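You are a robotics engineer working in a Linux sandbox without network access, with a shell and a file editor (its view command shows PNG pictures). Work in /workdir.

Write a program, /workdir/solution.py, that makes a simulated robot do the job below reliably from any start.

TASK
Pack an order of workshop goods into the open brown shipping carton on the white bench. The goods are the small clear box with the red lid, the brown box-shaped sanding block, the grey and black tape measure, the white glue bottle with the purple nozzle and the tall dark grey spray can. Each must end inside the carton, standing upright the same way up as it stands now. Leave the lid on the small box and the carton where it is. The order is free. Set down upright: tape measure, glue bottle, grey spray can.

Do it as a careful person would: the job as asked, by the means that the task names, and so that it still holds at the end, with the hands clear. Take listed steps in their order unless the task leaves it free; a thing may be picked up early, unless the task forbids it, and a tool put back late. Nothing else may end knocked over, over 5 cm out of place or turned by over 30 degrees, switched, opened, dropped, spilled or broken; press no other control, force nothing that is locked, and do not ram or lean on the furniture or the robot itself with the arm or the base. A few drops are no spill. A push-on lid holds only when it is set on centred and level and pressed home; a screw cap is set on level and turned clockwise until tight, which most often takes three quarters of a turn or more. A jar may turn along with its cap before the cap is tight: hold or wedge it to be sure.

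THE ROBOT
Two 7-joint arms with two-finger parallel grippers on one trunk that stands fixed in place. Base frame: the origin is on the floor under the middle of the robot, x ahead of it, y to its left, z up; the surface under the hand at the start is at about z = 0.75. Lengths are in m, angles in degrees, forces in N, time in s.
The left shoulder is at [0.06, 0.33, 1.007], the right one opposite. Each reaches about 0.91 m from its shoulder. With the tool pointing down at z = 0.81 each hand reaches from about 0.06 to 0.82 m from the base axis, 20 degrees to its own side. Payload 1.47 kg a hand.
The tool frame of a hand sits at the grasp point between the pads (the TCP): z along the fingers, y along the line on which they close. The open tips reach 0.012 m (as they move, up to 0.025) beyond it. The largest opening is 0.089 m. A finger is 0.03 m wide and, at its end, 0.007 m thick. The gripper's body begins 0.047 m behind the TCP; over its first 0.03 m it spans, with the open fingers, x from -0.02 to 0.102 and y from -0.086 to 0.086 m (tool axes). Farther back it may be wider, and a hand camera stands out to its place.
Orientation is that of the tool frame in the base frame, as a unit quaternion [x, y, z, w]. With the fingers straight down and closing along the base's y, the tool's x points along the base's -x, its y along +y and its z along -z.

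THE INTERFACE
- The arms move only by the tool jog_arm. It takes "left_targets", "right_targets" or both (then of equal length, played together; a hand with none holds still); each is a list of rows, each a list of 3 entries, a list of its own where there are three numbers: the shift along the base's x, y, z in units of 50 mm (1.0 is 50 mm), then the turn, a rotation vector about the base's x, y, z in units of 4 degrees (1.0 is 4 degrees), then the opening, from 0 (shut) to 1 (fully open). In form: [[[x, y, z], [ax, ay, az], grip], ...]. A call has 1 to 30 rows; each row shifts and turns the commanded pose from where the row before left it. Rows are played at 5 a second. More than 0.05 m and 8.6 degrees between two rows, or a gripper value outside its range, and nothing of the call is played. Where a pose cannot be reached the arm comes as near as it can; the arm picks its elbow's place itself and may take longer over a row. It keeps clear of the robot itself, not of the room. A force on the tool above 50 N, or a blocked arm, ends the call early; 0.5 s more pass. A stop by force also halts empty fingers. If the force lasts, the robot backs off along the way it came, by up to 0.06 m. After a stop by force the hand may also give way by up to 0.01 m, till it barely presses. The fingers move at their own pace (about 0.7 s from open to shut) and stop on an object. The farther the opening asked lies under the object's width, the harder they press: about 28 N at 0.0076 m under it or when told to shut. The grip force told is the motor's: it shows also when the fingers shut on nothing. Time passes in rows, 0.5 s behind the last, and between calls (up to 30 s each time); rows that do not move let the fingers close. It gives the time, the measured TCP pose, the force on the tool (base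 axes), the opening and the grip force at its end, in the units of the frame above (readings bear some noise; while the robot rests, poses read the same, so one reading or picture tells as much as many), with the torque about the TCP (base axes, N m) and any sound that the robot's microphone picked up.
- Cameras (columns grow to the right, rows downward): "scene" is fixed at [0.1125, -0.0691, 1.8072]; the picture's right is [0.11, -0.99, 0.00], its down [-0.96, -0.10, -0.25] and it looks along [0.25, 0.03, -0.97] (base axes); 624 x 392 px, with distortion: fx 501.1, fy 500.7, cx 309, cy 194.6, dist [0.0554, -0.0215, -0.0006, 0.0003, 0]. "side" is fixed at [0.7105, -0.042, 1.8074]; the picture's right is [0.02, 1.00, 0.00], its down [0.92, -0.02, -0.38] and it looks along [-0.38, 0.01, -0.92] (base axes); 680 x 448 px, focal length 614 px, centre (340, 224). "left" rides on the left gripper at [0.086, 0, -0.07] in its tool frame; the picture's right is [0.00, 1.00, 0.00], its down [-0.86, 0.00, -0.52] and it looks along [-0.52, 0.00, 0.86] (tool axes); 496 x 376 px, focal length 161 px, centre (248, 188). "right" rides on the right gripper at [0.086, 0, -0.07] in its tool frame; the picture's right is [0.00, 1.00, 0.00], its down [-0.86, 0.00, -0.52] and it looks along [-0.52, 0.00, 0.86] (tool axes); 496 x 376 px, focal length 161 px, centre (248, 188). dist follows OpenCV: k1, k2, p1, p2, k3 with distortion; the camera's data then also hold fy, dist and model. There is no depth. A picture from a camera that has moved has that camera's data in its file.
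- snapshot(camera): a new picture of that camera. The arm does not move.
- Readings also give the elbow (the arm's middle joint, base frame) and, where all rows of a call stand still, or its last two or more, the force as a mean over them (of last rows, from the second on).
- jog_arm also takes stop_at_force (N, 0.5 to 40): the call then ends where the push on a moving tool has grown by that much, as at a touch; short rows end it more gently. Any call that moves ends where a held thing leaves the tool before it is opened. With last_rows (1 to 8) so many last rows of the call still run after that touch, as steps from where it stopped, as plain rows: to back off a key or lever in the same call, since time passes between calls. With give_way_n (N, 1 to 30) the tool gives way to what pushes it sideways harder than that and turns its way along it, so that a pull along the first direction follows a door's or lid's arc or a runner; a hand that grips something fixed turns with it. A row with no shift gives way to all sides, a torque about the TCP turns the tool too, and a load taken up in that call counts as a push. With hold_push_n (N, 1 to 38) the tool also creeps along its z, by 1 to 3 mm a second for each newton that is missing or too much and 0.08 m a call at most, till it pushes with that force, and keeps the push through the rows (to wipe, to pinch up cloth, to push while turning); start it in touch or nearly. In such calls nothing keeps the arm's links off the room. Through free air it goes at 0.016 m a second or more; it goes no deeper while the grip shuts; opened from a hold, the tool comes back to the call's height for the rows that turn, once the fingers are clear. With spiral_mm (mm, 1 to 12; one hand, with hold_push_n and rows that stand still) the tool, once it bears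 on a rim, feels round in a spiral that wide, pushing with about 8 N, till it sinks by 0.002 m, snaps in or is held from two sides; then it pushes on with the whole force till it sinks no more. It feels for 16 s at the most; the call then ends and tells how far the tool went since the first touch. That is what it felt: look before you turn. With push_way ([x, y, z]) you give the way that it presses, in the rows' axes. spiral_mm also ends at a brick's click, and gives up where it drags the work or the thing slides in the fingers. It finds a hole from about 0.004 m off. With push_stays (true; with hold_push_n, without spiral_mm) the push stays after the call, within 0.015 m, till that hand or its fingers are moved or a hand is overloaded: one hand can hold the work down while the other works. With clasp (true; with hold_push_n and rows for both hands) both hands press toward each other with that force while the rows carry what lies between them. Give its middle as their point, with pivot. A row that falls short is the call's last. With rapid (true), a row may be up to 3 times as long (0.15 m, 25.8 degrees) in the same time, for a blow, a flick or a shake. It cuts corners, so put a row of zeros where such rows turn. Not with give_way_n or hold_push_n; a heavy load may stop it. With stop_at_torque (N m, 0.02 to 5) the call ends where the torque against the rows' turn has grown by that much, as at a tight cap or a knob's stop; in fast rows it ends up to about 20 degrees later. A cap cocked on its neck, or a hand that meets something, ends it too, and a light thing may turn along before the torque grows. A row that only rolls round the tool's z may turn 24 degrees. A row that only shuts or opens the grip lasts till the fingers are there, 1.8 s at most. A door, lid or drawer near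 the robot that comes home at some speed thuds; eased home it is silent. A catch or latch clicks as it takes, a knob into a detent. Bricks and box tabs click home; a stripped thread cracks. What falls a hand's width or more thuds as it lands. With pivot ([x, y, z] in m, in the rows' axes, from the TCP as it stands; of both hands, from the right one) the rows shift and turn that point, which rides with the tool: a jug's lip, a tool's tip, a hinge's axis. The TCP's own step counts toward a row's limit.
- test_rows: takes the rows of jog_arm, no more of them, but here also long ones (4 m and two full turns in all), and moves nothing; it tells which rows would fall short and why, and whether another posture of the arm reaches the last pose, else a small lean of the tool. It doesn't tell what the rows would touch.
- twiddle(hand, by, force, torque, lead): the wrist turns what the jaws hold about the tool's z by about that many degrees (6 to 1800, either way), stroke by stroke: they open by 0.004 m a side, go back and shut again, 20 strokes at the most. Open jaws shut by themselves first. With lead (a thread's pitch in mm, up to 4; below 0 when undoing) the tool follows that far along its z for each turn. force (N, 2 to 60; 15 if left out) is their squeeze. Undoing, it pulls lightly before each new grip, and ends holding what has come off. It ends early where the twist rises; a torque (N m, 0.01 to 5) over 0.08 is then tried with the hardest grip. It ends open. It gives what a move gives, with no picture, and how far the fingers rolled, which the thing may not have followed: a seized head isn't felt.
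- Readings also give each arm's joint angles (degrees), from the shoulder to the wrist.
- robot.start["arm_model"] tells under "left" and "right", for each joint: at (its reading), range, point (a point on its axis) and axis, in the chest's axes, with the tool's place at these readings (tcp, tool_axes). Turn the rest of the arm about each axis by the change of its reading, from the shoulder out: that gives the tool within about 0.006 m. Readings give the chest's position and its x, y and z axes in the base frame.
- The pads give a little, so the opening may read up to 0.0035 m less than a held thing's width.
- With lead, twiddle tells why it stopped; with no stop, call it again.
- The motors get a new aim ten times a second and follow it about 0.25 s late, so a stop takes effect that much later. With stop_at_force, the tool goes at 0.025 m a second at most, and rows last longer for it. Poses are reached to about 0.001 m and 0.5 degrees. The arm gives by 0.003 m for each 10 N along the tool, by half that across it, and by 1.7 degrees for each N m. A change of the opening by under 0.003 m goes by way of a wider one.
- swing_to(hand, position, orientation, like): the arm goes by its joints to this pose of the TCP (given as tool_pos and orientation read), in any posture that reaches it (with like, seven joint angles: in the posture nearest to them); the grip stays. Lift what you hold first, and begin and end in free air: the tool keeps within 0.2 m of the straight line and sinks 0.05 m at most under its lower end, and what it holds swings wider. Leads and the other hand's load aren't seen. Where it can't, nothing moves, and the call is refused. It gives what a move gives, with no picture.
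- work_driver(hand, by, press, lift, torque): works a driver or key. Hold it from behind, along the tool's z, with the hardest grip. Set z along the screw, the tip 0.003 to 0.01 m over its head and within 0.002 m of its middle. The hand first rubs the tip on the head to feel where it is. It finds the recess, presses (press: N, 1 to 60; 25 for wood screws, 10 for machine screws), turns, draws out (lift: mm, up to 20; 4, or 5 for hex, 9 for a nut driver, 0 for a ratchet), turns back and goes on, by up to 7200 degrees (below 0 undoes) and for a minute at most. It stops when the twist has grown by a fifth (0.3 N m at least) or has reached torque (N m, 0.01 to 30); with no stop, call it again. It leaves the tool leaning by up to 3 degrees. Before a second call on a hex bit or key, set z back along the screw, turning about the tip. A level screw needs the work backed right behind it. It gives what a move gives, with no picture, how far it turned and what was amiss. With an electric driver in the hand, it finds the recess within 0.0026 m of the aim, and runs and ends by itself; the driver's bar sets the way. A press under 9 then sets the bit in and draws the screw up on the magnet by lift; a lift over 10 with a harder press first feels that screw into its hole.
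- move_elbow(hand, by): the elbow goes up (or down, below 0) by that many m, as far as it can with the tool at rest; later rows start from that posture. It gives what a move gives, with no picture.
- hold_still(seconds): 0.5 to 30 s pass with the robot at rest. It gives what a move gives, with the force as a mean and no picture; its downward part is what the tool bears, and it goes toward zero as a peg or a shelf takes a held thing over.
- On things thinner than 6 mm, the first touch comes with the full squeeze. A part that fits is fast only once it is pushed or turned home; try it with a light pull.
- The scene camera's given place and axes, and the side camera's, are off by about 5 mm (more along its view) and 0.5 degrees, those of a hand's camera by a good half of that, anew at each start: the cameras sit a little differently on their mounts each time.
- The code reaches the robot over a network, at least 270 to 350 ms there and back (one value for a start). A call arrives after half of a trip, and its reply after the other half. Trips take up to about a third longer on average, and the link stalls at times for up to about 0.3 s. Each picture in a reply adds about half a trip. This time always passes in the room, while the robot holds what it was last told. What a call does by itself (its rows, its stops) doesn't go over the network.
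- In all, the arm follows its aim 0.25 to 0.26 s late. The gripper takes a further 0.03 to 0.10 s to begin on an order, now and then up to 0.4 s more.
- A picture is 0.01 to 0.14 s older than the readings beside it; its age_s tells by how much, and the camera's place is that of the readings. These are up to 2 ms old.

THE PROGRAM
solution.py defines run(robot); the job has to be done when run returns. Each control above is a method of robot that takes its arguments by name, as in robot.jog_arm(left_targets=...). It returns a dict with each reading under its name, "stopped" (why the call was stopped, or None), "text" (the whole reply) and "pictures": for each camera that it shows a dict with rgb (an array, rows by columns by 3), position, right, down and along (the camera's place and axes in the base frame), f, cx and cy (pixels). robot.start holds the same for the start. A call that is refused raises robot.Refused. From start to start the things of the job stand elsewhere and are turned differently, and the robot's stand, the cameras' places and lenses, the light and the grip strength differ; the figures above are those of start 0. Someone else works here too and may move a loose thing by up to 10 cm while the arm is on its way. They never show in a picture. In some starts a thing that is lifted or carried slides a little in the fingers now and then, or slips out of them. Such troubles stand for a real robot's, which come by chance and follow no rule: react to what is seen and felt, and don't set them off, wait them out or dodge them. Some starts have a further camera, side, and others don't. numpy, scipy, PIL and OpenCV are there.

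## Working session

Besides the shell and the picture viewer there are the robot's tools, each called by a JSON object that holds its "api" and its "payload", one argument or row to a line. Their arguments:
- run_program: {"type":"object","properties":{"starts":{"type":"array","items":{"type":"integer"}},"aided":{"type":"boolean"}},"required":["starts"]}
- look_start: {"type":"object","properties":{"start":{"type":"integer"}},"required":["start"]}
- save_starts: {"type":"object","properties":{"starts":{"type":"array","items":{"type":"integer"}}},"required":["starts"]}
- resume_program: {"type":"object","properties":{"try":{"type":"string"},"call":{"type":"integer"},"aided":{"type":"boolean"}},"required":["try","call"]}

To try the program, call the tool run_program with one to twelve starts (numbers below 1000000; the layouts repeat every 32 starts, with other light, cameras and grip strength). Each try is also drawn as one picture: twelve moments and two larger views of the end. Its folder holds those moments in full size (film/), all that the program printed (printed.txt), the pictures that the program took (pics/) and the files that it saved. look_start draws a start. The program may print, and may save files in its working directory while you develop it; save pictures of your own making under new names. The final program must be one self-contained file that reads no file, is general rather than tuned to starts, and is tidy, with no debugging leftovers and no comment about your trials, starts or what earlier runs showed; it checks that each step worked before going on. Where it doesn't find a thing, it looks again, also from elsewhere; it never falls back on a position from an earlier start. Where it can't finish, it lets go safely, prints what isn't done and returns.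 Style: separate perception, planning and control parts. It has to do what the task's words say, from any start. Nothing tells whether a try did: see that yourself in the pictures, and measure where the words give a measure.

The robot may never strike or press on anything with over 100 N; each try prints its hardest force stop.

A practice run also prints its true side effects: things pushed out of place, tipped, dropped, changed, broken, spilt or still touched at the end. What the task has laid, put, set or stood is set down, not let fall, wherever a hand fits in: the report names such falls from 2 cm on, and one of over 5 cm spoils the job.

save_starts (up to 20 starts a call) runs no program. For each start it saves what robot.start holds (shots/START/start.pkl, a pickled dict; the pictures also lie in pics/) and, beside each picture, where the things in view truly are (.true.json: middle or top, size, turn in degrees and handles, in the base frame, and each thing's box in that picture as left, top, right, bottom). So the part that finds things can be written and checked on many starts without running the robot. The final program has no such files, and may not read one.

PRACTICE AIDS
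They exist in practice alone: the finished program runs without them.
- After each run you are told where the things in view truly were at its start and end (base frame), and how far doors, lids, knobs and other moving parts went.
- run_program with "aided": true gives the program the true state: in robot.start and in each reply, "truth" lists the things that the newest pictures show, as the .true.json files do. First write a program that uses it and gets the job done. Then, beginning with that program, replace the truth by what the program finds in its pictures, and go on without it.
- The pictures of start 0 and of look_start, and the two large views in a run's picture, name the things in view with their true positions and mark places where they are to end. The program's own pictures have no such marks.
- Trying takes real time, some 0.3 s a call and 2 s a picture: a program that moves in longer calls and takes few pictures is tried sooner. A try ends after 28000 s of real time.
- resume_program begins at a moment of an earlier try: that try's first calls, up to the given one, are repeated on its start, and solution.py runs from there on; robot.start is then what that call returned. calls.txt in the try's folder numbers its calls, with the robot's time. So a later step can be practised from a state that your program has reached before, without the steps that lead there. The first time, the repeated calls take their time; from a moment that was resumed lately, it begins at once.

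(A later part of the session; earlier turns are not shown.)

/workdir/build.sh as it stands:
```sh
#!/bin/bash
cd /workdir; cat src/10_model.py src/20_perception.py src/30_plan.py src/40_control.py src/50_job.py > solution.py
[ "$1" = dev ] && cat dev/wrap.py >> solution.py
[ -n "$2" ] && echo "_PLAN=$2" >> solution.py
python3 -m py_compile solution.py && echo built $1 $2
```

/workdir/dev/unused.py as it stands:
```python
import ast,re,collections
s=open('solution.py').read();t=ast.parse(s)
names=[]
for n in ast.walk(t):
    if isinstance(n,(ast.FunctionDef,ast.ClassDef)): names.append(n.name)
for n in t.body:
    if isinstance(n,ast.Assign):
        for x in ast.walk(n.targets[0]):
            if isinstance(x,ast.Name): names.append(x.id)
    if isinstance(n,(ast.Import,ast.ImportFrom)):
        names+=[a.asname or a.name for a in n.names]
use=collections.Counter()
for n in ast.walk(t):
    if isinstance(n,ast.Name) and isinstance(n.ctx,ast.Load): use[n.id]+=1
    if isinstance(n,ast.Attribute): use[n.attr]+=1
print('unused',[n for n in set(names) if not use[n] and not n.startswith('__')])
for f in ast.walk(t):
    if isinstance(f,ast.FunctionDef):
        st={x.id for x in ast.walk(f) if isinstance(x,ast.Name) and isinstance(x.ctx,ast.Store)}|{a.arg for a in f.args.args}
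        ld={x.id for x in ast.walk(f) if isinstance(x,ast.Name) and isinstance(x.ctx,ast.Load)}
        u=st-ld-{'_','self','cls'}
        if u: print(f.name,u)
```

```bash
cd /workdir; cat src/30_plan.py
```

```text
# ======================================================================================
# Planning
# ======================================================================================

TRAVEL_Z = BENCH_Z + 0.265  # what travels keeps above this, over the carton and the can
DIPS = (0.21, 0.15, 0.08)  # how far under travel height a thing may be carried across the bench
STRETCH_SPARE = 0.014  # the arm never straightens by more than its span less this
AMPLE, ENOUGH, LEAST = 0.025, 0.008, 0.003  # clearances: more is no better; wanted; less is not tried
COLUMN_STEPS = np.array([0.0, 0.1, 0.3, 0.5, 0.7, 0.86, 1.0])
SIDE_STEPS = np.array([0.0, 0.7, 1.0, 1.0, 1.0, 1.0, 1.0])
SLIDING_OPENING = 0.02
SAG = 0.06  # how much lower a thing hangs that has swung or slid in the fingers
PLAIN = 0.002  # a grip that costs more than this is worth changing on the bench


@dataclass(frozen=True, eq=False)
class Move:
    """The hand's ways, with and without a thing, from its place of rest (first pose) up to travel height."""
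    hand: str
    thing: Thing
    grip: Grip
    loaded: np.ndarray
    empty: np.ndarray
    room: float
    merit: float


@dataclass(frozen=True, eq=False)
class Slide:
    """The hand's ways up from the first and from the last pose of a stroke with the fingertips on a thing."""
    hand: str
    thing: Thing
    first: np.ndarray
    last: np.ndarray


def grip_pose(thing, grip):
    """The tool pose for a grip, or None if the hand would not come from above with level fingers."""
    axes = thing.axes @ tool_axes([0, 0, 0, grip.heading + grip.askew, grip.lean])
    return tool_pose(thing.to_world(grip.point), axes) if abs(axes[2, 1]) < 0.1 and axes[2, 2] < -0.6 else None


def in_hand(name, grip):
    """The held thing in the tool frame."""
    axes = tool_axes([0, 0, 0, grip.heading, grip.lean]).T
    may_swing = not grip.steady and grip.point[0] != 0
    return Thing(name, axes @ np.subtract(grip.push, grip.point), axes, SAG * may_swing)


def carried(held, pose):
    axes = tool_axes(pose)
    return Thing(held.name, axes @ held.origin + pose[:3], axes @ held.axes)


def release_opening(grip):
    return min(grip.width + 0.015, MAX_OPENING)


def place_balls(poses, balls):
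    centres = balls[:, :3] @ np.swapaxes(tool_axes(poses), -1, -2) + poses[..., None, :3]
    return np.concatenate([centres, np.broadcast_to(balls[:, 3:], centres.shape[:-1] + (1,))], -1)


def lowest(balls):
    return (balls[..., 2] - balls[..., 3]).min(-1)


def shortfall(poses, held):
    """How far the hand, with what it holds, is under travel height."""
    low = lowest(place_balls(poses, hand_balls(0.05)))
    if held is not None:
        low = np.minimum(low, lowest(place_balls(poses, held.balls())) - held.sag)
    return TRAVEL_Z - low


def at_heights(column, heights):
    """The poses on a column, or straight beyond its ends, at these heights above its foot."""
    z = column[0, 2] + np.asarray(heights)
    return np.stack([z if i == 2 else np.interp(z, column[:, 2], column[:, i]) for i in range(5)], -1)


def top_of(column, dip=0.0):
    return at_heights(column, column[-1, 2] - column[0, 2] - dip)


def room_for(balls, obstacles):
    """The least distance of each set of balls (last two axes) from the obstacles."""
    room = np.full(balls.shape[:-2], 1.0)
    for obstacle in obstacles:
        room = np.minimum(room, (obstacle.distance(balls[..., :3]) - balls[..., 3]).min(-1))
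    return room


def away_from(obstacles, point):
    """The level direction in which the nearest obstacle is left behind."""
    ways = ring(1, 1, 1, 0, 5)
    balls = np.c_[point + 0.03 * ways, np.zeros(len(ways))]
    return ways[room_for(balls[:, None], obstacles).argmax()]


def hold_of(grip):
    """What is the same for all grips that leave a symmetric thing alike in the hand."""
    return (grip.lean, grip.width, *(rot_z(-grip.heading) @ grip.point).round(3) + 0.0)


def steady(picks):
    return [pick for pick in picks if pick.grip.steady]


def varied_grips(picks, count=6):
    """The grips of the best picks, of which no two hold the thing alike."""
    varied = {}
    for pick in picks:
        if pick.merit > picks[0].merit - 0.012:
            varied.setdefault(hold_of(pick.grip), pick.grip)
    return list(varied.values())[:count]


def gaps_between(earlier, later):
    """For two lists of (move, swept balls): the room that each earlier thing leaves each later move."""
    swept = np.array([balls for _, balls in later])
    low = lowest(np.swapaxes(swept, 0, 1)) < BENCH_Z + earlier[0][0].thing.kind.height + AMPLE
    return np.array([room_for(swept[:, low], [move.thing]) for move, _ in earlier], np.float32)


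def best_combination(options, beam=250):
    """One option of each list, by a beam search that looks ahead; returns their numbers and their rooms."""
    rooms = [np.float32([[move.room for move, _ in found]]) for found in options]
    costs = [np.float32([move.room - move.merit for move, _ in found]) for found in options]
    plans = np.zeros((1, 0), int)
    for k, found in enumerate(options):
        gaps = {i: gaps_between(found, options[i]) for i in range(k + 1, len(options))}
        merits = [(rooms[i] - costs[i])[np.arange(len(plans)), plans[:, i]][:, None] for i in range(k)]
        merits += [rooms[k] - costs[k]]
        merits += [(np.minimum(rooms[i][:, None], gaps[i]) - costs[i]).max(-1) for i in gaps]
        merits = np.maximum(np.broadcast_arrays(*merits), -0.01)
        total = merits.sum(0) + 3 * merits.min(0)
        total += np.random.default_rng(0).uniform(0, 0.001, total.shape)  # keeps ties varied
        rows, columns = np.unravel_index(np.argsort(-total, axis=None)[:beam], total.shape)
        plans = np.c_[plans[rows], columns]
        rooms = [np.minimum(room[rows], gaps[i][columns]) if i in gaps else room[rows] for i, room in enumerate(rooms)]
    return plans[0], np.array([room[0, i] for room, i in zip(rooms, plans[0])])


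def others(things, *names):
    return [thing for name, thing in things.items() if name not in names]


class Planner:
    def __init__(self, arms):
        self.arms = arms
        self.mishaps = []  # tool poses that could not be reached or gave no hold

    def packer(self, carton):
        return min(HANDS, key=lambda hand: np.linalg.norm(self.arms[hand].shoulder - carton.origin))

    def doubt(self, poses):
        """How much clearance it is worth to keep away from earlier mishaps."""
        total = np.zeros(poses.shape[:-1])
        for mishap in self.mishaps:
            total += 0.02 * ((np.linalg.norm(poses[..., :3] - mishap[:3], axis=-1) < 0.035)
                             & (np.abs(wrap(poses[..., 3:] - mishap[3:])).max(-1) < 0.6))
        return total

    def within_reach(self, hand, poses):
        """The poses, drawn in toward the shoulder as far as the arm needs at their height."""
        arm, poses = self.arms[hand], poses.copy()
        for _ in range(3):
            wrist = arm.solve(poses)[1] - arm.shoulder
            allowed = np.sqrt(np.maximum((arm.span - STRETCH_SPARE) ** 2 - wrist[..., 2] ** 2, 0))
            excess = np.maximum(np.hypot(wrist[..., 0], wrist[..., 1]) - allowed, 0)
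            poses[..., :2] -= excess[..., None] * unit(wrist[..., :2])
        return poses

    def raised(self, hand, pose, height):
        return self.within_reach(hand, np.r_[pose[:2], max(pose[2], height), pose[3:]][None])[0]

    def arm_balls(self, hand, poses, opening):
        """Balls over hand, wrist and forearm, and the arm's ease in these poses: 0 at a limit, 1 with a reserve."""
        arm, fingers = self.arms[hand], tool_axes(poses)[..., 2]
        joints, wrist, forearm = arm.solve(poses)
        across = unit(np.cross(forearm, fingers))
        links = [(wrist, 0.043), (wrist + 0.045 * across, 0.04), (wrist - 0.045 * across, 0.04),
                 (0.5 * (wrist + poses[..., :3] - 0.19 * fingers), 0.04)]
        links += [(wrist - back * forearm, 0.048) for back in (0.05, 0.1, 0.15, 0.2)]
        links = np.stack([np.concatenate([c, np.full(c.shape[:-1] + (1,), r)], -1) for c, r in links], -2)
        balls = np.concatenate([place_balls(poses, hand_balls(opening)), links], -2)
        low = np.maximum(arm.limits[:, 0], np.radians([-360, -360, -360, -360, -108, 7, -360]))
        high = np.minimum(arm.limits[:, 1], np.radians([360, 360, 360, 176, 108, 360, 360]))
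        reserves = [np.minimum(joints - low, high - joints).min(-1) / np.radians(8),
                    (arm.span - np.linalg.norm(wrist - arm.shoulder, axis=-1)) / (STRETCH_SPARE - 0.003),
                    ((balls[..., :-4, 0] - balls[..., :-4, 3]).min(-1) - arm.shoulder[0] - 0.055) / 0.02]
        return balls, np.min(reserves, axis=0) * (lowest(balls) > BENCH_Z + 0.003)

    def columns(self, hand, poses, held, aside=(0.0, 0.0, 0.0)):
        """Ways up from these poses to travel height, which may step aside at first."""
        columns = np.repeat(poses[:, None], len(COLUMN_STEPS), 1)
        columns[..., 2] += shortfall(poses, held)[:, None] * COLUMN_STEPS
        columns[..., :3] += SIDE_STEPS[:, None] * np.asarray(aside)[..., None, :]
        columns[:, 2:] = self.within_reach(hand, columns[:, 2:])
        return columns

    def swept(self, hand, columns, held, opening, reserve=1.0):
        """For each column: the balls that arm and load sweep, and whether the arm can follow it."""
        balls, ease = self.arm_balls(hand, columns, opening)
        if held is not None:
            balls = np.concatenate([balls, place_balls(columns, held.balls())], -2)
        return balls.reshape(len(columns), -1, 4).astype(np.float32), (ease > reserve).all(-1)

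    def pick(self, hand, thing, grip, obstacles, reserve=1.0):
        """The way to pick a thing up with this grip, drawing it out from under an overhang if need be."""
        pose, held = grip_pose(thing, grip), in_hand(thing.name, grip)
        if pose is None:
            return None
        empty = self.columns(hand, pose[None], held)
        balls, easy = self.swept(hand, empty, None, grip.opening, reserve)
        room = min(room_for(balls, obstacles)[0], AMPLE)
        if not easy[0] or room < LEAST:
            return None
        pulls = np.array([0, 0.025, 0.05])
        loaded = self.columns(hand, np.tile(pose, (3, 1)), held, pulls[:, None] * away_from(obstacles, thing.middle))
        balls, easy = self.swept(hand, loaded[:, 1:], held, grip.width, reserve)
        rooms = np.where(easy, np.minimum(room_for(balls, obstacles), room), 0)
        best = np.argmax(rooms - 0.1 * pulls)
        if rooms[best] < LEAST:
            return None
        slant = np.linalg.norm(loaded[best, -1, :2] - pose[:2])
        merit = rooms[best] - grip.cost - 0.03 * slant - 0.001 * np.cos(pose[3]) - self.doubt(pose)
        return Move(hand, thing, grip, loaded[best], empty[0], rooms[best], merit)

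    def picks(self, hand, thing, obstacles, need=LEAST):
        """The ways to pick a thing up, the best first."""
        moves = [self.pick(hand, thing, grip, obstacles)
                 for grip in (thing.kind.grips if thing.upright else thing.kind.righting)]
        return sorted((move for move in moves if move and move.room >= need), key=lambda move: -move.merit)

    def places(self, hand, name, grip, spots, obstacles):
        """The ways to stand a held thing on spots (x, y, z, yaw), with the balls that each sweeps."""
        held, opening = in_hand(name, grip), release_opening(grip)
        offset = rot_z(spots[:, 3]) @ np.subtract(grip.point, grip.push)
        poses = np.c_[spots[:, :3] + offset, spots[:, 3] + grip.heading, np.full(len(spots), grip.lean)]
        balls, easy = self.swept(hand, poses[:, None], held, opening)
        keep = easy & (room_for(balls, obstacles) > LEAST)
        if not keep.any():
            return []
        backward = -0.02 * (abs(grip.lean) > 0.9) * tool_axes(poses[keep])[..., 2] * [1, 1, 0]
        columns = self.columns(hand, poses[keep], held, backward)
        balls, easy = self.swept(hand, columns, held, opening)
        rooms = np.minimum(room_for(balls, obstacles), AMPLE)
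        slants = np.linalg.norm(columns[:, -1, :2] - columns[:, 0, :2], axis=1)
        merits = rooms - grip.cost - 0.03 * slants - self.doubt(poses[keep])
        return [(Move(hand, standing(name, *spot), grip, column, column, room, merit), swept)
                for spot, column, room, merit, swept, ok in zip(spots[keep], columns, rooms, merits, balls, easy)
                if ok and room > LEAST]

    def carton_places(self, hand, name, grips, carton, obstacles, count=400):
        """A varied choice of ways to stand a thing in the carton."""
        walls, slim = carton.kind.solids[0], name in ("glue", "can")
        shares = grid((-1, -1, 0), (1, 1, 0), 0.1 if name == "box" else 0.125)
        turns = np.radians(range(0, 360, 30 if slim else 15))
        margin = KINDS[name].solids[0].half_y + 0.011
        feet = carton.to_world(shares * [walls.half_x - margin, walls.half_y - margin, 0] + CARTON_FLOOR * UP)
        found = []
        for grip in grips:
            spots = np.c_[np.repeat(feet, len(turns), 0), np.tile(carton.yaw + turns - grip.heading, len(feet))]
            found += self.places(hand, name, grip, spots, [carton] + obstacles)
        found.sort(key=lambda f: -f[0].merit)
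        for cell in (0.006, 0.012, 0.018, 0.024, 0.032, 0.045):
            varied = {}
            for move, swept in found:
                turn = 0 if slim else round(2 * wrap(move.thing.yaw - carton.yaw, np.pi))
                varied.setdefault((*np.round(move.thing.origin[:2] / cell), turn), (move, swept))
            if len(varied) <= count:
                break
        return list(varied.values())

    def route(self, hand, start, goal, held=None, dip=0.0):
        """Poses from start to goal at travel height less the dip, turning as the wrist allows; and if they are easy."""
        best = None
        for extra in (0, -2 * np.pi, 2 * np.pi):
            poses = np.linspace(start, np.r_[goal[:3], start[3] + wrap(goal[3] - start[3]) + extra, goal[4]], 25)
            poses[1:-1, 2] += np.maximum(shortfall(poses[1:-1], held) - dip, 0)
            poses[1:-1] = self.within_reach(hand, poses[1:-1])
            joints = np.unwrap(self.arms[hand].solve(poses)[0], axis=0)
            roll = np.abs(joints[:, 6]).max()
            if best is None or roll < best[0] - 0.1:
                smooth = np.abs(np.diff(joints, axis=0)).max() < 0.4 and roll < np.radians(176)
                best = roll, poses[1:], smooth and np.abs(joints[:, 4]).max() < np.radians(115)
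        return best[1:]

    def carry_cost(self, pick, put):
        """How much clearance it is worth to spare the wrist its turn, and any strain, between a pick and a put."""
        poses, smooth = self.route(pick.hand, pick.loaded[-1], put.loaded[-1])
        return 0.0012 * abs(poses[-1, 3] - poses[0, 3]) + 0.01 * (not smooth)

    def dip(self, pick, put, obstacles):
        """How far under travel height the thing can be carried from the pick to the put with room to spare."""
        held = in_hand(pick.thing.name, pick.grip)
        for dip in DIPS:
            poses, smooth = self.route(pick.hand, top_of(pick.loaded, dip), top_of(put.loaded, dip), held, dip)
            balls, easy = self.swept(pick.hand, poses[None], held, pick.grip.width, 0.5)
            if smooth and easy[0] and room_for(balls, obstacles)[0] > 0.025:
                return dip
        return 0.0

    def staging(self, things, pick, put, places):
        """For a thing that would topple and roll if it fell: a more open place over which to raise it, or None."""
        thing, obstacles = pick.thing, others(things, pick.thing.name)
        if not (thing.upright and thing.kind.falls):
            return None
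        away, onward = (np.linalg.norm(places[:, :2] - end.thing.origin[:2], axis=1) for end in (pick, put))
        detours = away + onward - np.linalg.norm((put.thing.origin - thing.origin)[:2])
        gains = places[:, 3] - (places[:, 3] - away).max() - 0.08 * detours
        better = places[np.argsort(-gains)[:np.sum(gains > 0.02)]][:90:3]
        spots = np.c_[better[:, :3], np.full(len(better), thing.yaw + pick.grip.askew)]
        for stage, _ in self.places(pick.hand, thing.name, pick.grip, spots, obstacles) if len(spots) else []:
            if (stage.room > 0.02 and self.dip(pick, stage, obstacles) > DIPS[-1]
                    and self.route(pick.hand, stage.loaded[-1], put.loaded[-1])[1]):
                return stage
        return None

    def lookout(self, hand, place, lean=0.35):
        """A pose with the hand's camera high above a place (x, y)."""
        outward = unit(np.subtract(place, self.arms[hand].shoulder[:2]))
        back = HandCamera.PLACE[0] * np.cos(lean) + HandCamera.PLACE[2] * np.sin(lean)
        pose = np.r_[place - back * outward, BENCH_Z, np.arctan2(outward[1], outward[0]), lean]
        return self.raised(hand, pose, BENCH_Z + 0.39)

    def side_look(self, thing, side, obstacles):
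        """The hand and column whose foot gives the best look at one broad side of a low thing, or None."""
        heading = thing.yaw + side * np.pi / 2
        away, height, lean = grid((0, 0.11, -0.5), (0.1, 0.26, 0), (0.025, 0.03, 0.25)).T
        feet = thing.origin + np.outer(away, rot_z(heading)[:, 0]) + np.outer(height, UP)
        poses = np.c_[feet, np.full(len(feet), heading), lean]
        sight = feet + tool_axes(poses) @ HandCamera.PLACE - thing.middle
        shares = np.linspace(0.2, 1, 12)[:, None]
        cone = np.dstack([thing.middle + shares * sight[:, None], np.tile(0.03 * (1 - shares.T), (len(sight), 1))])
        worth = np.minimum(np.hypot(*sight.T[:2]) / dot(sight, sight), 3.5) * (room_for(cone, obstacles) > 0)
        best, best_worth = None, 0.0
        for hand in HANDS:
            columns = self.columns(hand, poses, None)
            balls, easy = self.swept(hand, columns, None, MAX_OPENING)
            worths = (worth + height) * (worth > 0) * easy * (room_for(balls, obstacles + [thing]) > 0.02)
            if worths.max() > best_worth:
                best, best_worth = (hand, columns[worths.argmax()]), worths.max()
        return best

    def carton_place(self, things, name, grips, waiting):
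        """Where to stand a thing in the carton, and the least room that this leaves it and the waiting things."""
        carton = things["carton"]
        hand = self.packer(carton)
        inside = {other: things[other] for other in things.keys() - {"carton"} if lies_in(carton, things[other].middle)}
        options = [self.carton_places(hand, name, grips, carton, others(inside, name))]
        if not options[0]:
            return None, -1.0
        for later in waiting:
            picks = steady(self.picks(hand, things[later], [carton], ENOUGH)) if things[later].upright else []
            if not picks or picks[0].grip.cost > PLAIN:  # it can be stood elsewhere and gripped anew
                picks = []
            plain = [grip for grip in KINDS[later].grips if grip.cost < PLAIN and grip.heading == 0]
            options.append(self.carton_places(hand, later, varied_grips(picks) or plain, carton,
                                              others(inside, name, *waiting)))
        plan, rooms = best_combination([found for found in options if found])
        return options[0][plan[0]][0], rooms.min() if all(options) else 0.0

    def bench_place(self, things, pick, places):
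        """Where to stand a picked thing on the bench so that the packing hand takes it with ease."""
        name, obstacles, packer = pick.thing.name, others(things, pick.thing.name), self.packer(things["carton"])
        places, to_edge = np.split(places[places[:, 3] > 0.06], [3], axis=1)
        free = np.minimum(room_for(np.c_[places + 0.02 * UP, 0 * to_edge][:, None], obstacles), 0.14)
        liking = (0.15 * free + 0.08 * np.minimum(to_edge[:, 0], 0.15)
                  - 0.02 * np.linalg.norm(places[:, :2] - [0.4, 0], axis=1))
        turns = np.radians(range(0, 360, 20))
        for place in places[np.argsort(-liking)[:60:4]]:
            spots = np.c_[np.tile(place, (len(turns), 1)), turns]
            moves = [move for move, _ in self.places(pick.hand, name, pick.grip, spots, obstacles)]
            moves.sort(key=lambda move: self.carry_cost(pick, move) - move.merit)
            for move in moves[:6]:
                easy = self.route(pick.hand, pick.loaded[-1], move.loaded[-1], in_hand(name, pick.grip))[1]
                if move.room > 0.015 and easy and steady(self.picks(packer, move.thing, obstacles, 0.02)):
                    return move
        return None

    def relay(self, things, name, places, need):
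        """A pick by either hand and a place on the bench for it."""
        picks = [pick for hand in HANDS for pick in self.picks(hand, things[name], others(things, name), need)]
        for pick in sorted(picks, key=lambda move: -move.merit)[:8]:
            put = self.bench_place(things, pick, places)
            if put:
                return pick, put
        return None

    def stroke(self, thing, shift, obstacles):
        """The best way for either hand to set its fingertips on a thing and move them by the shift."""
        balls, solid = thing.balls(), thing.kind.solids[0]
        top = np.r_[thing.to_world(UP * solid.top / 2)[:2], (balls[:, 2] + balls[:, 3]).max()]
        ahead, heading, lean = grid((0, 0, -0.6), (0.012, 6.2, 0.6), (0.012, np.pi / 8, 0.3)).T
        poses = np.c_[top + ahead[:, None] * unit(shift), heading, lean]
        tips = np.c_[-0.013 * np.sign(lean.round(2)), 0 * lean, 0 * lean + finger_reach(SLIDING_OPENING)]
        poses[:, :3] -= (tool_axes(poses) @ tips[..., None])[..., 0]
        best, best_merit = None, -1.0
        for hand in HANDS:
            ways = [self.columns(hand, poses + np.r_[share * shift, 0, 0], None) for share in (0, 0.5, 1)]
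            balls, easy = self.swept(hand, np.concatenate(ways, 1), None, SLIDING_OPENING)
            rooms = np.minimum(room_for(balls, obstacles), AMPLE)
            costs = 0.2 * ahead + 0.004 * np.abs(lean) + self.doubt(poses)
            merits = np.where(easy & (rooms > 0.005), rooms - costs, -1)
            if merits.max() > best_merit:
                best, best_merit = Slide(hand, thing, ways[0][merits.argmax()], ways[2][merits.argmax()]), merits.max()
        return best

    def slide(self, things, name, places):
        """The way to slide a low thing toward an open place until it can be gripped."""
        thing, obstacles, carton = things[name], others(things, name), things["carton"]
        if thing.upright and name not in ("box", "block"):
            return None
        if lies_in(carton, thing.middle):
            places = carton.to_world(grid((-0.1, -0.06, 0), (0.1, 0.06, 0), 0.02))
        shifts = sorted((places[:, :3] - thing.middle) * [1, 1, 0], key=np.linalg.norm)
        wanted = min(room_for(thing.balls(), obstacles), ENOUGH) - 0.002
        for shift in (shift for shift in shifts if 0.025 < np.linalg.norm(shift) < 0.13):
            path = [replace(thing, origin=thing.origin + share * shift) for share in (0.25, 0.5, 0.75, 1)]
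            if (min(room_for(step.balls(), obstacles) for step in path) > wanted
                    and any(self.picks(hand, path[-1], obstacles, 0.016) for hand in HANDS)):
                slide = self.stroke(thing, shift, obstacles)
                if slide:
                    return slide
        return None

    def pick_for(self, put, picks):
        """The best of the picks that suit a put."""
        suited = [pick for pick in picks if hold_of(pick.grip) == hold_of(put.grip)]
        return max(suited, key=lambda pick: pick.merit - self.carry_cost(pick, put))

    def next_step(self, things, waiting, places):
        """The next pick and place, into the carton or upright onto a better place on the bench; or a slide."""
        hand = self.packer(things["carton"])
        for need, need_in_carton in ((ENOUGH, 0.006), (LEAST, LEAST), (LEAST, -1.0)):
            stuck = []
            for name in waiting:
                thing, rest = things[name], [other for other in waiting if other != name]
                picks = self.picks(hand, thing, others(things, name), need) if thing.upright else []
                if need_in_carton > 0:
                    picks = steady(picks)
                if picks:
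                    put, room = self.carton_place(things, name, varied_grips(picks), rest)
                    if room > need_in_carton:
                        return self.pick_for(put, picks), put
                frees = any(self.picks(h, things[other], others(things, other, name), need)
                            for other in stuck for h in HANDS)
                awkward = not picks or picks[0].grip.cost > PLAIN
                step = self.relay(things, name, places, need) if awkward or frees else None
                if not picks and not step:
                    stuck.append(name)
                    if need < ENOUGH or not any(self.picks(h, thing, others(things, *rest, name), need) for h in HANDS):
                        step = self.slide(things, name, places)
                if step:
                    return step
        return None
```

```bash
cd /workdir; cat src/40_control.py src/50_job.py
```

```text
# ======================================================================================
# Control
# ======================================================================================

FAST, CAREFUL, FEELING, CREEP = 0.044, 0.028, 0.009, 0.0016  # the length of a row
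MAX_TURN = np.radians(7.5)
TOUCH_FORCE, SLIDING_FORCE = 3.0, 5.0


class Body:
    """Moves the two hands along tool poses and keeps the newest readings."""

    def __init__(self, robot):
        self.robot, self.reading = robot, robot.start
        self.opening = {hand: MAX_OPENING for hand in HANDS}

    def frame(self, hand):
        axes = Rotation.from_quat(self.reading[f"{hand}_orientation"]).as_matrix()
        return np.array(self.reading[f"{hand}_tool_pos"]), axes

    def pose(self, hand):
        return tool_pose(*self.frame(hand))

    def joints(self, hand):
        return np.radians(self.reading[f"{hand}_joint angles"])

    def width(self, hand):
        return self.reading[f"{hand}_width"]

    def holds(self, hand):
        return self.opening[hand] == 0 and self.width(hand) > 0.006

    def is_at(self, hand, pose, tolerance=0.008):
        error = self.pose(hand) - pose
        return np.linalg.norm(error[:3]) < tolerance and np.abs(wrap(error[3:])).max() < 8 * tolerance

    def picture(self, hand):
        return self.robot.snapshot(camera=hand)["pictures"][hand]

    def play(self, hand, steps, **options):
        """Plays steps (shift, turn) and returns why the robot stopped early, or None."""
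        grip = float(np.clip(self.opening[hand] / MAX_OPENING, 0, 1))
        rows = [[(shift / 0.05).tolist(), (np.degrees(turn) / 4).tolist(), grip] for shift, turn in steps]
        for first in range(0, len(rows), 30):
            try:
                self.reading = self.robot.jog_arm(**{f"{hand}_targets": rows[first:first + 30]}, **options)
            except self.robot.Refused as refusal:
                return str(refusal)
            if self.reading["stopped"]:
                break
        return self.reading["stopped"]

    def follow(self, hand, poses, pace=FAST, **options):
        """Moves through the poses, with a gentle start and end."""
        path = np.vstack([self.pose(hand), poses])
        path[:, 3] = np.unwrap(path[:, 3])
        change = np.diff(path, axis=0)
        turn_pace = MAX_TURN * max(pace / FAST, 0.5)
        effort = np.maximum(np.linalg.norm(change[:, :3], axis=1) / pace, np.hypot(*change[:, 3:].T) / turn_pace)
        effort = np.r_[0, np.cumsum(effort + 1e-6)]
        shares = np.r_[0.3, 0.7, np.ones(max(int(np.ceil(effort[-1])) - 2, 0)), 0.7, 0.3]
        marks = np.cumsum(shares) / shares.sum() * effort[-1]
        samples = np.stack([np.interp(marks, effort, column) for column in path.T], -1)
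        position, axes = self.frame(hand)
        shifts = np.diff(np.vstack([position, samples[:, :3]]), axis=0)
        frames = Rotation.from_matrix(np.concatenate([axes[None], tool_axes(samples)]))
        return self.play(hand, zip(shifts, (frames[1:] * frames[:-1].inv()).as_rotvec()), **options)

    def feel(self, hand, poses, pace=FEELING):
        """Moves slowly through the poses and tells whether something stopped the hand."""
        return self.follow(hand, poses, pace, stop_at_force=TOUCH_FORCE) is not None

    def draw(self, hand, pose):
        """Moves slowly to a pose while pressing lightly downward."""
        self.follow(hand, [pose], FEELING / 2, hold_push_n=SLIDING_FORCE, push_way=[0.0, 0.0, -1.0], stop_at_force=15.0)

    def set_opening(self, hand, opening):
        self.opening[hand] = opening
        return self.play(hand, [(np.zeros(3), np.zeros(3))] * 2)

    def swing(self, hand, pose, joints):
        """Takes the arm by its joints to a pose and posture; tells whether it could."""
        try:
            self.reading = self.robot.swing_to(
                hand=hand, position=pose[:3].tolist(), like=np.degrees(joints).tolist(),
                orientation=Rotation.from_matrix(tool_axes(pose)).as_quat().tolist())
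        except self.robot.Refused:
            return False
        return not self.reading["stopped"]

    def raise_elbow(self, hand):
        with suppress(self.robot.Refused):
            self.reading = self.robot.move_elbow(hand=hand, by=0.3)


# ======================================================================================
# The job
# ======================================================================================

SIDE = {"left": 1, "right": -1}
SWING_Z = BENCH_Z + 0.39
PARK = {hand: np.array([0.3, 0.6 * side, SWING_Z, 0.0, 0.0]) for hand, side in SIDE.items()}
# Places (x, y on the hand's own side) above which each hand looks, in the first and in further surveys.
SURVEYS = ([(0.42, 0.3), (0.6, 0.05)],
           [(0.36, 0.08), (0.62, 0.3), (0.45, 0.5)],
           [(0.34, 0.3), (0.48, 0.15), (0.7, 0.1)])
MAX_STEPS = 16  # for each of the goods
LOOK_HEIGHT = 0.078  # the hand looks again from this far above its gripping pose
MAX_SLIDE = 0.055  # a thing that has slid farther down is no longer between the fingers


class Setback(Exception):
    """A step did not work out. lost names a thing that may have gone anywhere; mishap is a pose to avoid."""

    def __init__(self, message, lost=None, mishap=None):
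        super().__init__(message)
        self.lost, self.mishap = lost, mishap


class Job:
    def __init__(self, robot):
        self.body, self.scene = Body(robot), Scene()
        self.planner = Planner({hand: ArmModel(robot.start, hand) for hand in HANDS})
        self.cameras = {}
        self.working = None  # the hand that is not parked
        self.steps = {name: 0 for name in GOODS}
        self.fallen = set()  # things that got away and have not been seen upright for certain since
        self.dropped = set()  # things that slipped out and have not been set down since

    # ---- moving about and looking ----

    def rise(self, hand, column, dip=0.0):
        """Goes up a column from where the hand is, to travel height less the dip."""
        pose, top = self.body.pose(hand), top_of(column, dip)
        if top[2] > pose[2] + 0.01:
            heights = np.linspace(min(pose[2] + 0.02, top[2]), top[2], 12) - column[0, 2]
            self.body.follow(hand, np.vstack([pose + [0, 0, 0.01, 0, 0], at_heights(column, heights)]), CAREFUL)

    def descend(self, hand, column, height, pace=FEELING):
        """Feels its way down a column to a height above its foot; tells whether something stopped the hand."""
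        heights = np.linspace(self.body.pose(hand)[2] - column[0, 2], height, 12)
        return self.body.feel(hand, at_heights(column, heights), pace)

    def swing_over(self, hand, goal):
        """Takes the empty hand high above the goal, with the arm in the posture that the planner assumes."""
        here = self.body.pose(hand)
        if here[2] < SWING_Z - 0.02:
            self.body.follow(hand, [self.planner.raised(hand, here, SWING_Z)])
        poses = (self.planner.raised(hand, goal, SWING_Z + more) for more in (0, 0.06, 0.12))
        return any(self.body.swing(hand, pose, self.planner.arms[hand].solve(pose)[0]) for pose in poses)

    def travel(self, hand, goal, held=None, dip=0.0):
        """Goes to a pose at travel height less the dip, once the other hand has made room; tells if it got there."""
        if self.working not in (None, hand):
            self.park(self.working)
        self.working = hand
        self.rise(hand, self.planner.columns(hand, self.body.pose(hand)[None], held)[0], dip)
        if held is None and self.swing_over(hand, goal):
            self.body.follow(hand, [goal])
        else:
            self.body.follow(hand, self.planner.route(hand, self.body.pose(hand), goal, held, dip)[0], CAREFUL)
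            if self.planner.arms[hand].elbow_error(self.body.joints(hand), self.body.pose(hand)) > 0.08:
                self.body.raise_elbow(hand)
        return self.body.is_at(hand, goal, 0.02)

    def park(self, hand):
        self.travel(hand, PARK[hand])
        self.working = None

    def view(self, hand, picture, held=None):
        view = View(picture, self.cameras[hand], self.body.width(hand), held, self.scene.things.get("carton"))
        self.scene.remember(view)
        return view

    def look(self, hand, held=None):
        return self.view(hand, self.body.picture(hand), held)

    def look_over(self, hand, places):
        """Views from above these places; the first ones that a hand takes also calibrate its camera."""
        self.body.opening[hand] = MAX_OPENING
        pictures = []
        for place in places:
            self.travel(hand, self.planner.lookout(hand, place))
            pictures.append(self.body.picture(hand))
        if hand not in self.cameras:
            self.cameras[hand] = HandCamera(pictures)
        return [self.view(hand, picture) for picture in pictures]

    def look_into_carton(self):
        carton = self.scene.carton
        places = carton.to_world([[0.075, 0.03, 0], [-0.075, -0.03, 0]])[:, :2]
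        views = self.look_over(self.planner.packer(carton), places)
        self.scene.find_carton(views)
        return views

    def survey(self):
        """Looks over the bench, from ever other places, until the carton and all goods are known."""
        views = []
        for places in SURVEYS:
            if all(name in self.scene.things for name in GOODS):
                return
            for hand in HANDS:
                views += self.look_over(hand, [(x, SIDE[hand] * y) for x, y in places])
            if "carton" not in self.scene.things:
                self.scene.find_carton(views)
            if "carton" in self.scene.things:
                latest = views[-2 * len(places):] + self.look_into_carton()
                for name in GOODS:
                    if name not in self.scene.things:
                        self.scene.find(name, latest)
                self.scene.find_vessels(latest)

    def search_after(self, hand, name):
        """Finds a thing that has got away, and checks on the others that it may have struck."""
        last = self.scene.things.pop(name).middle[:2]
        places = np.clip([last + [0.04, 0.1], last + [0.04, -0.1]], (0.36, -0.5), (0.7, 0.5))
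        self.scene.review(self.look_over(hand, places) + self.look_into_carton())
        self.survey()
        self.fallen.add(name)

    def check_rolls(self):
        """Looks from both sides at fallen things that may only seem upright from above."""
        things = self.scene.things
        for name in [name for name in self.fallen if name in ROLLED and name in things and things[name].upright]:
            views = []
            for hand, column in filter(None, [self.planner.side_look(things[name], side, others(things, name))
                                              for side in (1, -1)]):
                self.body.opening[hand] = MAX_OPENING
                if self.travel(hand, column[-1]):
                    self.descend(hand, column, 0.0)
                    views.append(self.look(hand))
                    self.rise(hand, column)
            if views:
                self.scene.tell_roll(name, views)
            if things[name].upright:
                self.fallen.discard(name)

    # ---- picking up ----

    def hover(self, hand, thing, column):
        """Goes to the top of a column and makes sure that the thing is still about where it was; returns the view."""
        if not self.travel(hand, column[-1]):
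            raise Setback(f"the hand did not get above the {thing.kind.label}", mishap=column[0])
        view = self.look(hand)
        self.scene.watch(thing.name, view)
        self.locate(thing, view)
        return view

    def locate(self, thing, view, tolerance=0.03):
        """Notes the thing's place as the view shows it; returns how far that is from the expected one."""
        sighting = self.scene.nearby(thing.name, [view])
        shift = shift_between(sighting.thing, thing)
        if not (sighting.plausible if shift < 0.012 else sighting.convincing):
            self.scene.rule_out(thing)
            raise Setback(f"the {thing.kind.label} is not where it was seen", lost=thing.name)
        self.scene.things[thing.name] = sighting.thing
        if shift > tolerance:
            raise Setback(f"the {thing.kind.label} is at another place now")
        return shift

    def aim(self, pick):
        """The pick, corrected to the thing's newest place."""
        things, name = self.scene.things, pick.thing.name
        corrected = self.planner.pick(pick.hand, things[name], pick.grip, others(things, name), reserve=0.4)
        if corrected is None or corrected.room < min(pick.room - 0.004, ENOUGH):
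            raise Setback(f"this grip on the {pick.thing.kind.label} lacks room", mishap=pick.empty[0])
        return corrected

    def reach_down(self, pick, height):
        hand, column = pick.hand, pick.empty
        if self.descend(hand, column, height) or not self.body.is_at(hand, at_heights(column, height)):
            raise Setback(f"the hand was stopped on its way to the {pick.thing.kind.label}", mishap=column[0])

    def home_in(self, pick, high_view):
        """Brings the open hand low over the thing and corrects its aim until a look confirms it."""
        for _ in range(3):
            pick = self.aim(pick)
            self.reach_down(pick, LOOK_HEIGHT)
            view = self.look(pick.hand)
            shift = self.locate(pick.thing, view)
            if shift < 0.006 and high_view:
                self.scene.things[pick.thing.name] = self.scene.refit(pick.thing.name, [high_view, view]).thing
            if shift < 0.012:
                return self.aim(pick)
            high_view = None
        raise Setback(f"the place of the {pick.thing.kind.label} stays in doubt", mishap=pick.empty[0])

    def close_on(self, pick):
        """Goes down to the thing, looking on the way and once more at the end, and grips it."""
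        body, hand, label = self.body, pick.hand, pick.thing.kind.label
        body.opening[hand] = pick.grip.opening
        view = self.hover(hand, pick.thing, pick.empty)
        try:
            pick = self.home_in(pick, view)
            self.reach_down(pick, 0.0)
            if self.scene.has_moved(pick.thing.name, self.look(hand)):
                raise Setback(f"the {label} is no longer between the fingers", mishap=pick.empty[0])
            body.set_opening(hand, 0)
            if not -0.006 < body.width(hand) - pick.grip.width < 0.006 + 0.03 * abs(pick.grip.askew):
                body.set_opening(hand, pick.grip.opening)
                raise Setback(f"the fingers did not close squarely on the {label}", mishap=pick.empty[0])
        except Setback:
            self.rise(hand, pick.empty)
            raise
        return pick

    def check_hold(self, hand, held, column=None):
        """Notices if the thing has slipped out, and then takes the empty hand up."""
        if not self.body.holds(hand):
            self.scene.things[held.name] = carried(held, self.body.pose(hand))
            self.dropped.add(held.name)
            if column is not None:
                self.rise(hand, column)
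            raise Setback(f"the {held.kind.label} slipped out of the fingers", lost=held.name)

    # ---- setting down ----

    def touch_down(self, hand, column):
        """Goes down a column until hand or load rests on something; returns how far above its foot, or infinity.

        A load that slides in the fingers feels like a touch, so an early touch has to be felt twice.
        """
        body, loaded = self.body, self.body.holds(hand)
        touch, height = np.inf, body.pose(hand)[2] - column[0, 2]
        for _ in range(8):
            if height < 0.027 or touch < np.inf:
                stopped = self.descend(hand, column, max(height - 0.04, -0.018), CREEP)
            else:
                stopped = self.descend(hand, column, 0.022)
            height = body.pose(hand)[2] - column[0, 2]
            if body.holds(hand) != loaded or (height < -0.014 and not stopped):
                break
            if stopped and (height < 0.004 or touch - height < 0.005):
                return height if body.is_at(hand, at_heights(column, height), 0.012) else np.inf
            touch = height if stopped else np.inf
        return np.inf

    def lower(self, put, held, trusting):
        """Lowers the held thing; tells whether it stands on its place.

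        It touches down early if it has slid, but also if it meets a neighbour: that takes trust in the place.
        """
        height = self.touch_down(put.hand, put.loaded)
        self.check_hold(put.hand, held, put.loaded)
        return height < (MAX_SLIDE if trusting else 0.025)

    def place_is_free(self, put, held):
        """Looks at the place from above, for things may have moved there."""
        scene, name = self.scene, put.thing.name
        view = self.look(put.hand, held)
        scene.track_carton(view)
        scene.watch(name, view)
        balls = self.planner.swept(put.hand, put.loaded[None], held, release_opening(put.grip))[0]
        return room_for(balls, others(scene.things, name))[0] > LEAST

    def other_place(self, put, waiting):
        scene, name = self.scene, put.thing.name
        if lies_in(scene.carton, put.thing.origin):
            return self.planner.carton_place(scene.things, name, [put.grip], waiting)[0]
        return self.planner.bench_place(scene.things, put, scene.open_places())

    def hangs_loose(self, pick):
        """Whether the thing has slid so far that the fingers hold a thinner part of it."""
        return self.body.width(pick.hand) < 0.76 * pick.grip.width

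    def put_back(self, pick, held):
        """Stands the held thing where it was picked up, however it hangs by now."""
        hand, column = pick.hand, pick.loaded
        if not self.body.is_at(hand, at_heights(column, self.body.pose(hand)[2] - column[0, 2]), 0.02):
            self.travel(hand, column[-1], replace(held, sag=SAG))
            self.check_hold(hand, held)
        self.lower(pick, held, trusting=True)
        self.planner.mishaps.append(column[0])

    def lift(self, pick, put, held):
        """Raises the thing no higher than its way needs, and high only where the bench is open around it.

        Returns the way by which it rose and the dip at which it now is.
        """
        hand, planner, things = pick.hand, self.planner, self.scene.things
        dip = planner.dip(pick, put, others(things, held.name))
        stage = None if dip > DIPS[-1] else planner.staging(things, pick, put, self.scene.open_places())
        if stage:
            low = planner.dip(pick, stage, others(things, held.name))
            self.rise(hand, pick.loaded, low)
            self.check_hold(hand, held, pick.loaded)
            self.travel(hand, top_of(stage.loaded, low), held, low)
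            self.check_hold(hand, held)
            pick, dip = stage, planner.dip(stage, put, others(things, held.name))
        if not self.hangs_loose(pick):
            self.rise(hand, pick.loaded, dip)
            self.check_hold(hand, held, pick.loaded)
        return pick, dip

    def set_down(self, pick, put, waiting):
        """Stands the held thing on its place or, failing that, back where it rose from; returns the way taken."""
        hand, held, planner, missed = pick.hand, in_hand(pick.thing.name, pick.grip), self.planner, False
        pick, dip = self.lift(pick, put, held)
        for _ in range(4):
            if put is None or self.hangs_loose(pick):
                break
            arrived = self.travel(hand, top_of(put.loaded, dip), held, dip)
            self.check_hold(hand, held)
            if self.hangs_loose(pick) and lies_in(self.scene.carton, put.thing.origin):
                break
            if not arrived or self.place_is_free(put, held):
                if arrived and self.lower(put, held, trusting=missed or put.room > 0.012):
                    return put
                planner.mishaps.append(put.loaded[0])
                missed = True
                if arrived:
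                    self.rise(hand, put.loaded)
                    self.check_hold(hand, held)
            put, dip = self.other_place(put, waiting), 0.0
        self.put_back(pick, held)
        return pick

    def transfer(self, pick, put, waiting):
        body, scene, hand, name = self.body, self.scene, pick.hand, pick.thing.name
        pick = self.close_on(pick)
        scene.ruled_out[name].clear()
        put = self.set_down(pick, put, waiting)
        self.dropped.discard(name)
        off = (body.pose(hand) - put.loaded[0])[:3] * [1, 1, 0]
        scene.things[name] = expected = replace(put.thing, origin=put.thing.origin + off)
        body.set_opening(hand, release_opening(pick.grip))
        self.rise(hand, put.empty)
        view = self.look(hand)
        scene.track_carton(view)
        sighting = scene.refit(name, [view])
        if not sighting.plausible or shift_between(sighting.thing, expected) > 0.025:
            raise Setback(f"the {put.thing.kind.label} is not seen standing where it was put", lost=name)
        scene.note(sighting.thing)

    def slide(self, slide):
        """Sets the fingertips on a thing and draws it along with them."""
        body, scene, hand, thing = self.body, self.scene, slide.hand, slide.thing
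        body.opening[hand] = SLIDING_OPENING
        self.hover(hand, thing, slide.first)
        if shift_between(scene.things[thing.name], thing) > 0.01:
            return
        if self.touch_down(hand, slide.first) > 0.025:
            self.rise(hand, slide.first)
            raise Setback(f"the fingertips missed the {thing.kind.label}", mishap=slide.first[0])
        body.draw(hand, body.pose(hand) + slide.last[0] - slide.first[0])
        self.rise(hand, slide.last)
        self.locate(thing, self.look(hand), np.inf)
        if shift_between(scene.things[thing.name], thing) < 0.01:
            raise Setback(f"the {thing.kind.label} did not follow the fingertips", mishap=slide.first[0])

    # ---- the whole ----

    def done(self, name):
        return self.scene.packed(name) and name not in self.dropped

    def waiting(self):
        return [name for name in GOODS
                if name in self.scene.things and not self.done(name) and self.steps[name] < MAX_STEPS]

    def take(self, step, waiting):
        """Takes a planned step, and after a setback finds out how things stand."""
        first = step if isinstance(step, Slide) else step[0]
        self.steps[first.thing.name] += 1
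        try:
            if isinstance(step, Slide):
                self.slide(step)
            else:
                self.transfer(*step, [name for name in waiting if name != first.thing.name])
        except Setback as setback:
            print(f"Looking again: {setback}.")
            if setback.mishap is not None:
                self.planner.mishaps.append(setback.mishap)
            if setback.lost:
                self.search_after(first.hand, setback.lost)

    def pack(self):
        """Takes step after step until even a fresh look at everything leaves none to take."""
        fresh_look = False
        while True:
            self.check_rolls()
            waiting = self.waiting()
            step = self.planner.next_step(self.scene.things, waiting, self.scene.open_places())
            if step:
                self.take(step, waiting)
            elif fresh_look:
                return
            else:
                self.inspect(waiting)
            fresh_look = not step

    def inspect(self, waiting):
        """Checks all that is in the carton, and finds anew what is not."""
        for places in self.scene.ruled_out.values():
            places.clear()
        self.scene.review(self.look_into_carton())
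        for name in waiting:
            self.scene.things.pop(name, None)
        self.survey()

    def let_go(self, hand):
        """Sets down whatever the hand still holds, on what lies right below it."""
        if self.body.holds(hand):
            pose = self.body.pose(hand)
            self.body.feel(hand, [np.r_[pose[:2], BENCH_Z, pose[3:]]])
            self.body.set_opening(hand, min(self.body.width(hand) + 0.015, MAX_OPENING))

    def run(self):
        try:
            for hand in HANDS:
                self.park(hand)
            self.survey()
            if "carton" in self.scene.things:
                self.pack()
            else:
                print("The carton was not found.")
        except Exception as error:  # whatever went wrong, the hands still have to come clear
            print(f"Giving up: {error!r}.")
        if self.working:
            self.let_go(self.working)
            self.park(self.working)
        undone = [KINDS[name].label for name in GOODS if not self.done(name)]
        print(f"Not set upright in the carton: {', '.join(undone)}." if undone else "All goods stand in the carton.")


def run(robot):
    Job(robot).run()
```

```bash
cd /workdir; ./build.sh dev; python3 dev/unused.py; awk 'length>120{print FILENAME": "FNR}' src/*; cat dev/wrap.py
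```

```text
built dev
unused []
_inject {'put'}
_held {'o', 's'}
take {'s'}

# ---------------- development wrapper ----------------
import pickle,time,builtins,traceback,sys as _sys
_LOG=open('log.txt','w');np.set_printoptions(precision=3,suppress=True,linewidth=200)
_NM={'peg box':'box','sanding block':'block','tape measure':'tape','glue bottle':'glue','grey primer can':'can','carton':'carton','measuring jug':'jug','latex dish':'dish'}
_N=[0];_MAX=420;_T={};_L=[];_J=[]
def _stack(n=3):
    f=_sys._getframe(2);o=[]
    while f and len(o)<n:
        if f.f_code.co_name not in('picture','look','play','follow','feel','descend','<lambda>','w','<listcomp>','jog_arm','snapshot'): o.append(f.f_code.co_name)
        f=f.f_back
    return '<'.join(o)
def _say(*a): builtins.print('%.0f'%_J[0].body.reading['time'] if _J else '',*a,file=_LOG,flush=True)
def print(*a):
    if a[0].startswith('Giving up'): a=a+(traceback.format_exc()[-900:],)
    _say('PRINT',*a);builtins.print('%.0f'%_J[0].body.reading['time'],*a)
def _th(t):
    s='%s(%.3f,%.3f,%.0f%s)'%(t.name,*t.middle[:2],np.degrees(t.yaw),'' if t.upright else ',lying')
    if t.name in _T:
        u=_T[t.name];c=np.array(u.get('centre',u.get('top')));e=(t.middle-c)[:2]*1000
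        s+='[e %.0f,%.0f,%.0f%s]'%(*e,0 if t.name=='can' else np.degrees(wrap(t.yaw-np.radians(u['yaw']),np.pi)),' tilt%.0f'%u['tilt'] if u.get('tilt',0)>3 else '')
    return s
_INJ={};_PLAN=None
def _inject(kw):
    f=_sys._getframe(2);names=[];held=None
    while f:
        names.append(f.f_code.co_name)
        if f.f_code.co_name=='set_down': held=f.f_locals.get('held');put=f.f_locals.get('put')
        f=f.f_back
    if held is None or held.name not in _INJ: return
    phase,share=_INJ[held.name];key=[a for a in kw if a.endswith('_targets')][0];rows=kw[key]
    if rows[0][2]!=0 or len(rows)<8: return
    if names[2:4]!={'lift':['rise','set_down'],'carry':['travel','set_down'],'lower':['feel','descend']}[phase]: return
    k=min(int(share*len(rows)),len(rows)-5);g=min((_J[0].body.width(key[:-8])+0.012)/0.089,1)
    for r in rows[k:k+2]: r[2]=g
    _say('INJECT',held.name,phase,share,k,len(rows));del _INJ[held.name]
_LOOSE={}
_hl=Job.hangs_loose
def _loose(s,pick):
    n=pick.thing.name
    if n in _LOOSE:
        _LOOSE[n]-=1
        if _LOOSE[n]<=0:
            _LOOSE[n]=999;_say('FAKE loose',n);return True
    o=_hl(s,pick)
    if o: _say('LOOSE',n)
    return o
Job.hangs_loose=_loose
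class _Proxy:
    def __init__(s,r): s.r=r;s.start=r.start;s.Refused=r.Refused;s.take(r.start)
    def take(s,o):
        for t in o.get('truth') or []:
            if t['name'] in _NM: _T[_NM[t['name']]]=t
    def __getattr__(s,k):
        f=getattr(s.r,k)
        def g(**kw):
            _N[0]+=1
            if _N[0]>_MAX: raise SystemExit('call limit')
            if k=='jog_arm' and _INJ: _inject(kw)
            try: o=f(**kw)
            except s.Refused as e: _say('REFUSED',k,str(e)[:200]);raise
            s.take(o)
            if k=='snapshot':
                c=kw['camera'];p=dict(o['pictures'][c]);p['rgb']=cv2.imencode('.png',p['rgb'])[1]
                _L.append(dict(cam=c,tag=_stack(),pic=p,truth=o.get('truth'),reading={a:b for a,b in _J[0].body.reading.items() if a not in('pictures','truth','text')},things={n:(t.origin,t.axes) for n,t in _J[0].scene.things.items()},held=None))
                _say('  pic',len(_L)-1,c,_stack())
            else:
                h=kw.get('hand') or('left' if 'left_targets' in kw else 'right')
                p=tool_pose(np.array(o[h+'_tool_pos']),Rotation.from_quat(o[h+'_orientation']).as_matrix())
                _say('   ',k[:3],h[0],_stack(2),p[:3],np.degrees(p[3:]).round(),'w',o[h+'_width'],'F',o[h+'_force'],'elb %.0f'%(100*_J[0].planner.arms[h].elbow_error(np.radians(o[h+'_joint angles']),p)),(o['stopped'] or '')[:70],*[str(o[a])[:80] for a in o if 'reach' in a or 'sound' in a])
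            return o
        return g
def _patch(cls,name,show):
    f=getattr(cls,name)
    def w(self,*a,**k):
        t0=time.process_time();o=f(self,*a,**k);m=show(self,a,o)
        if m: _say(' ',name,m,'cpu %.1f'%(time.process_time()-t0))
        return o
    setattr(cls,name,w)
def _si(s): return _th(s.thing)+' q%.2f c%.1f'%(s.quality,s.cover)
def _mv(m): return '%s %s room %.0f lean %.0f pose %s'%(m.hand,_th(m.thing),m.room*1000,np.degrees(m.grip.lean),m.loaded[0])
def _held(s,a,o):
    if len(a)>2 and a[2] is not None: _L[-1]['held']=(a[2].name,a[2].origin,a[2].axes)
_patch(Job,'view',_held)
_patch(Scene,'nearby',lambda s,a,o:_si(o))
_patch(Scene,'refit',lambda s,a,o:_si(o))
_patch(Scene,'has_moved',lambda s,a,o:str(o)+' '+_si(s.in_place(a[0],[a[1]])))
_patch(Scene,'find',lambda s,a,o:_si(s.in_place(a[0],a[1])) if a[0] in s.things else a[0]+' not found')
_patch(Scene,'tell_roll',lambda s,a,o:_th(s.things[a[0]])+' %d views'%len(a[1]))
_patch(Planner,'dip',lambda s,a,o:str(o) if o else '')
_patch(Scene,'find_carton',lambda s,a,o:_th(s.carton) if 'carton' in s.things else 'none')
_patch(Scene,'find_vessels',lambda s,a,o:' '.join(_th(s.things[n]) for n in VESSELS if n in s.things))
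_patch(Scene,'track_carton',lambda s,a,o:_th(s.carton))
_patch(Planner,'next_step',lambda s,a,o:'none' if not o else 'SLIDE %s %s %s %s'%(o.hand,_th(o.thing),o.first[0],o.last[0]) if isinstance(o,Slide) else ' -> '.join(_mv(m) for m in o))
def run(robot):
    job=Job(_Proxy(robot));_J.append(job)
    if _PLAN:
        rng=np.random.default_rng(int(abs(sum(robot.start['left_tool_pos']))*1e4)+_PLAN['seed'])
        for n in rng.choice(_PLAN['names'],_PLAN['count'],replace=False): _INJ[str(n)]=(str(rng.choice(_PLAN['phases'])),round(rng.uniform(.15,.7),2))
        _LOOSE.update(_PLAN.get('loose',{}));print('inject',_INJ)
    try: job.run()
    except (Exception,SystemExit): print(traceback.format_exc()[-900:])
    finally:
        _say('END',*[_th(t) for t in job.scene.things.values()])
        pickle.dump(dict(log=_L,start={k:v for k,v in robot.start.items() if k!='pictures'}),open('log2.pkl','wb'))
```

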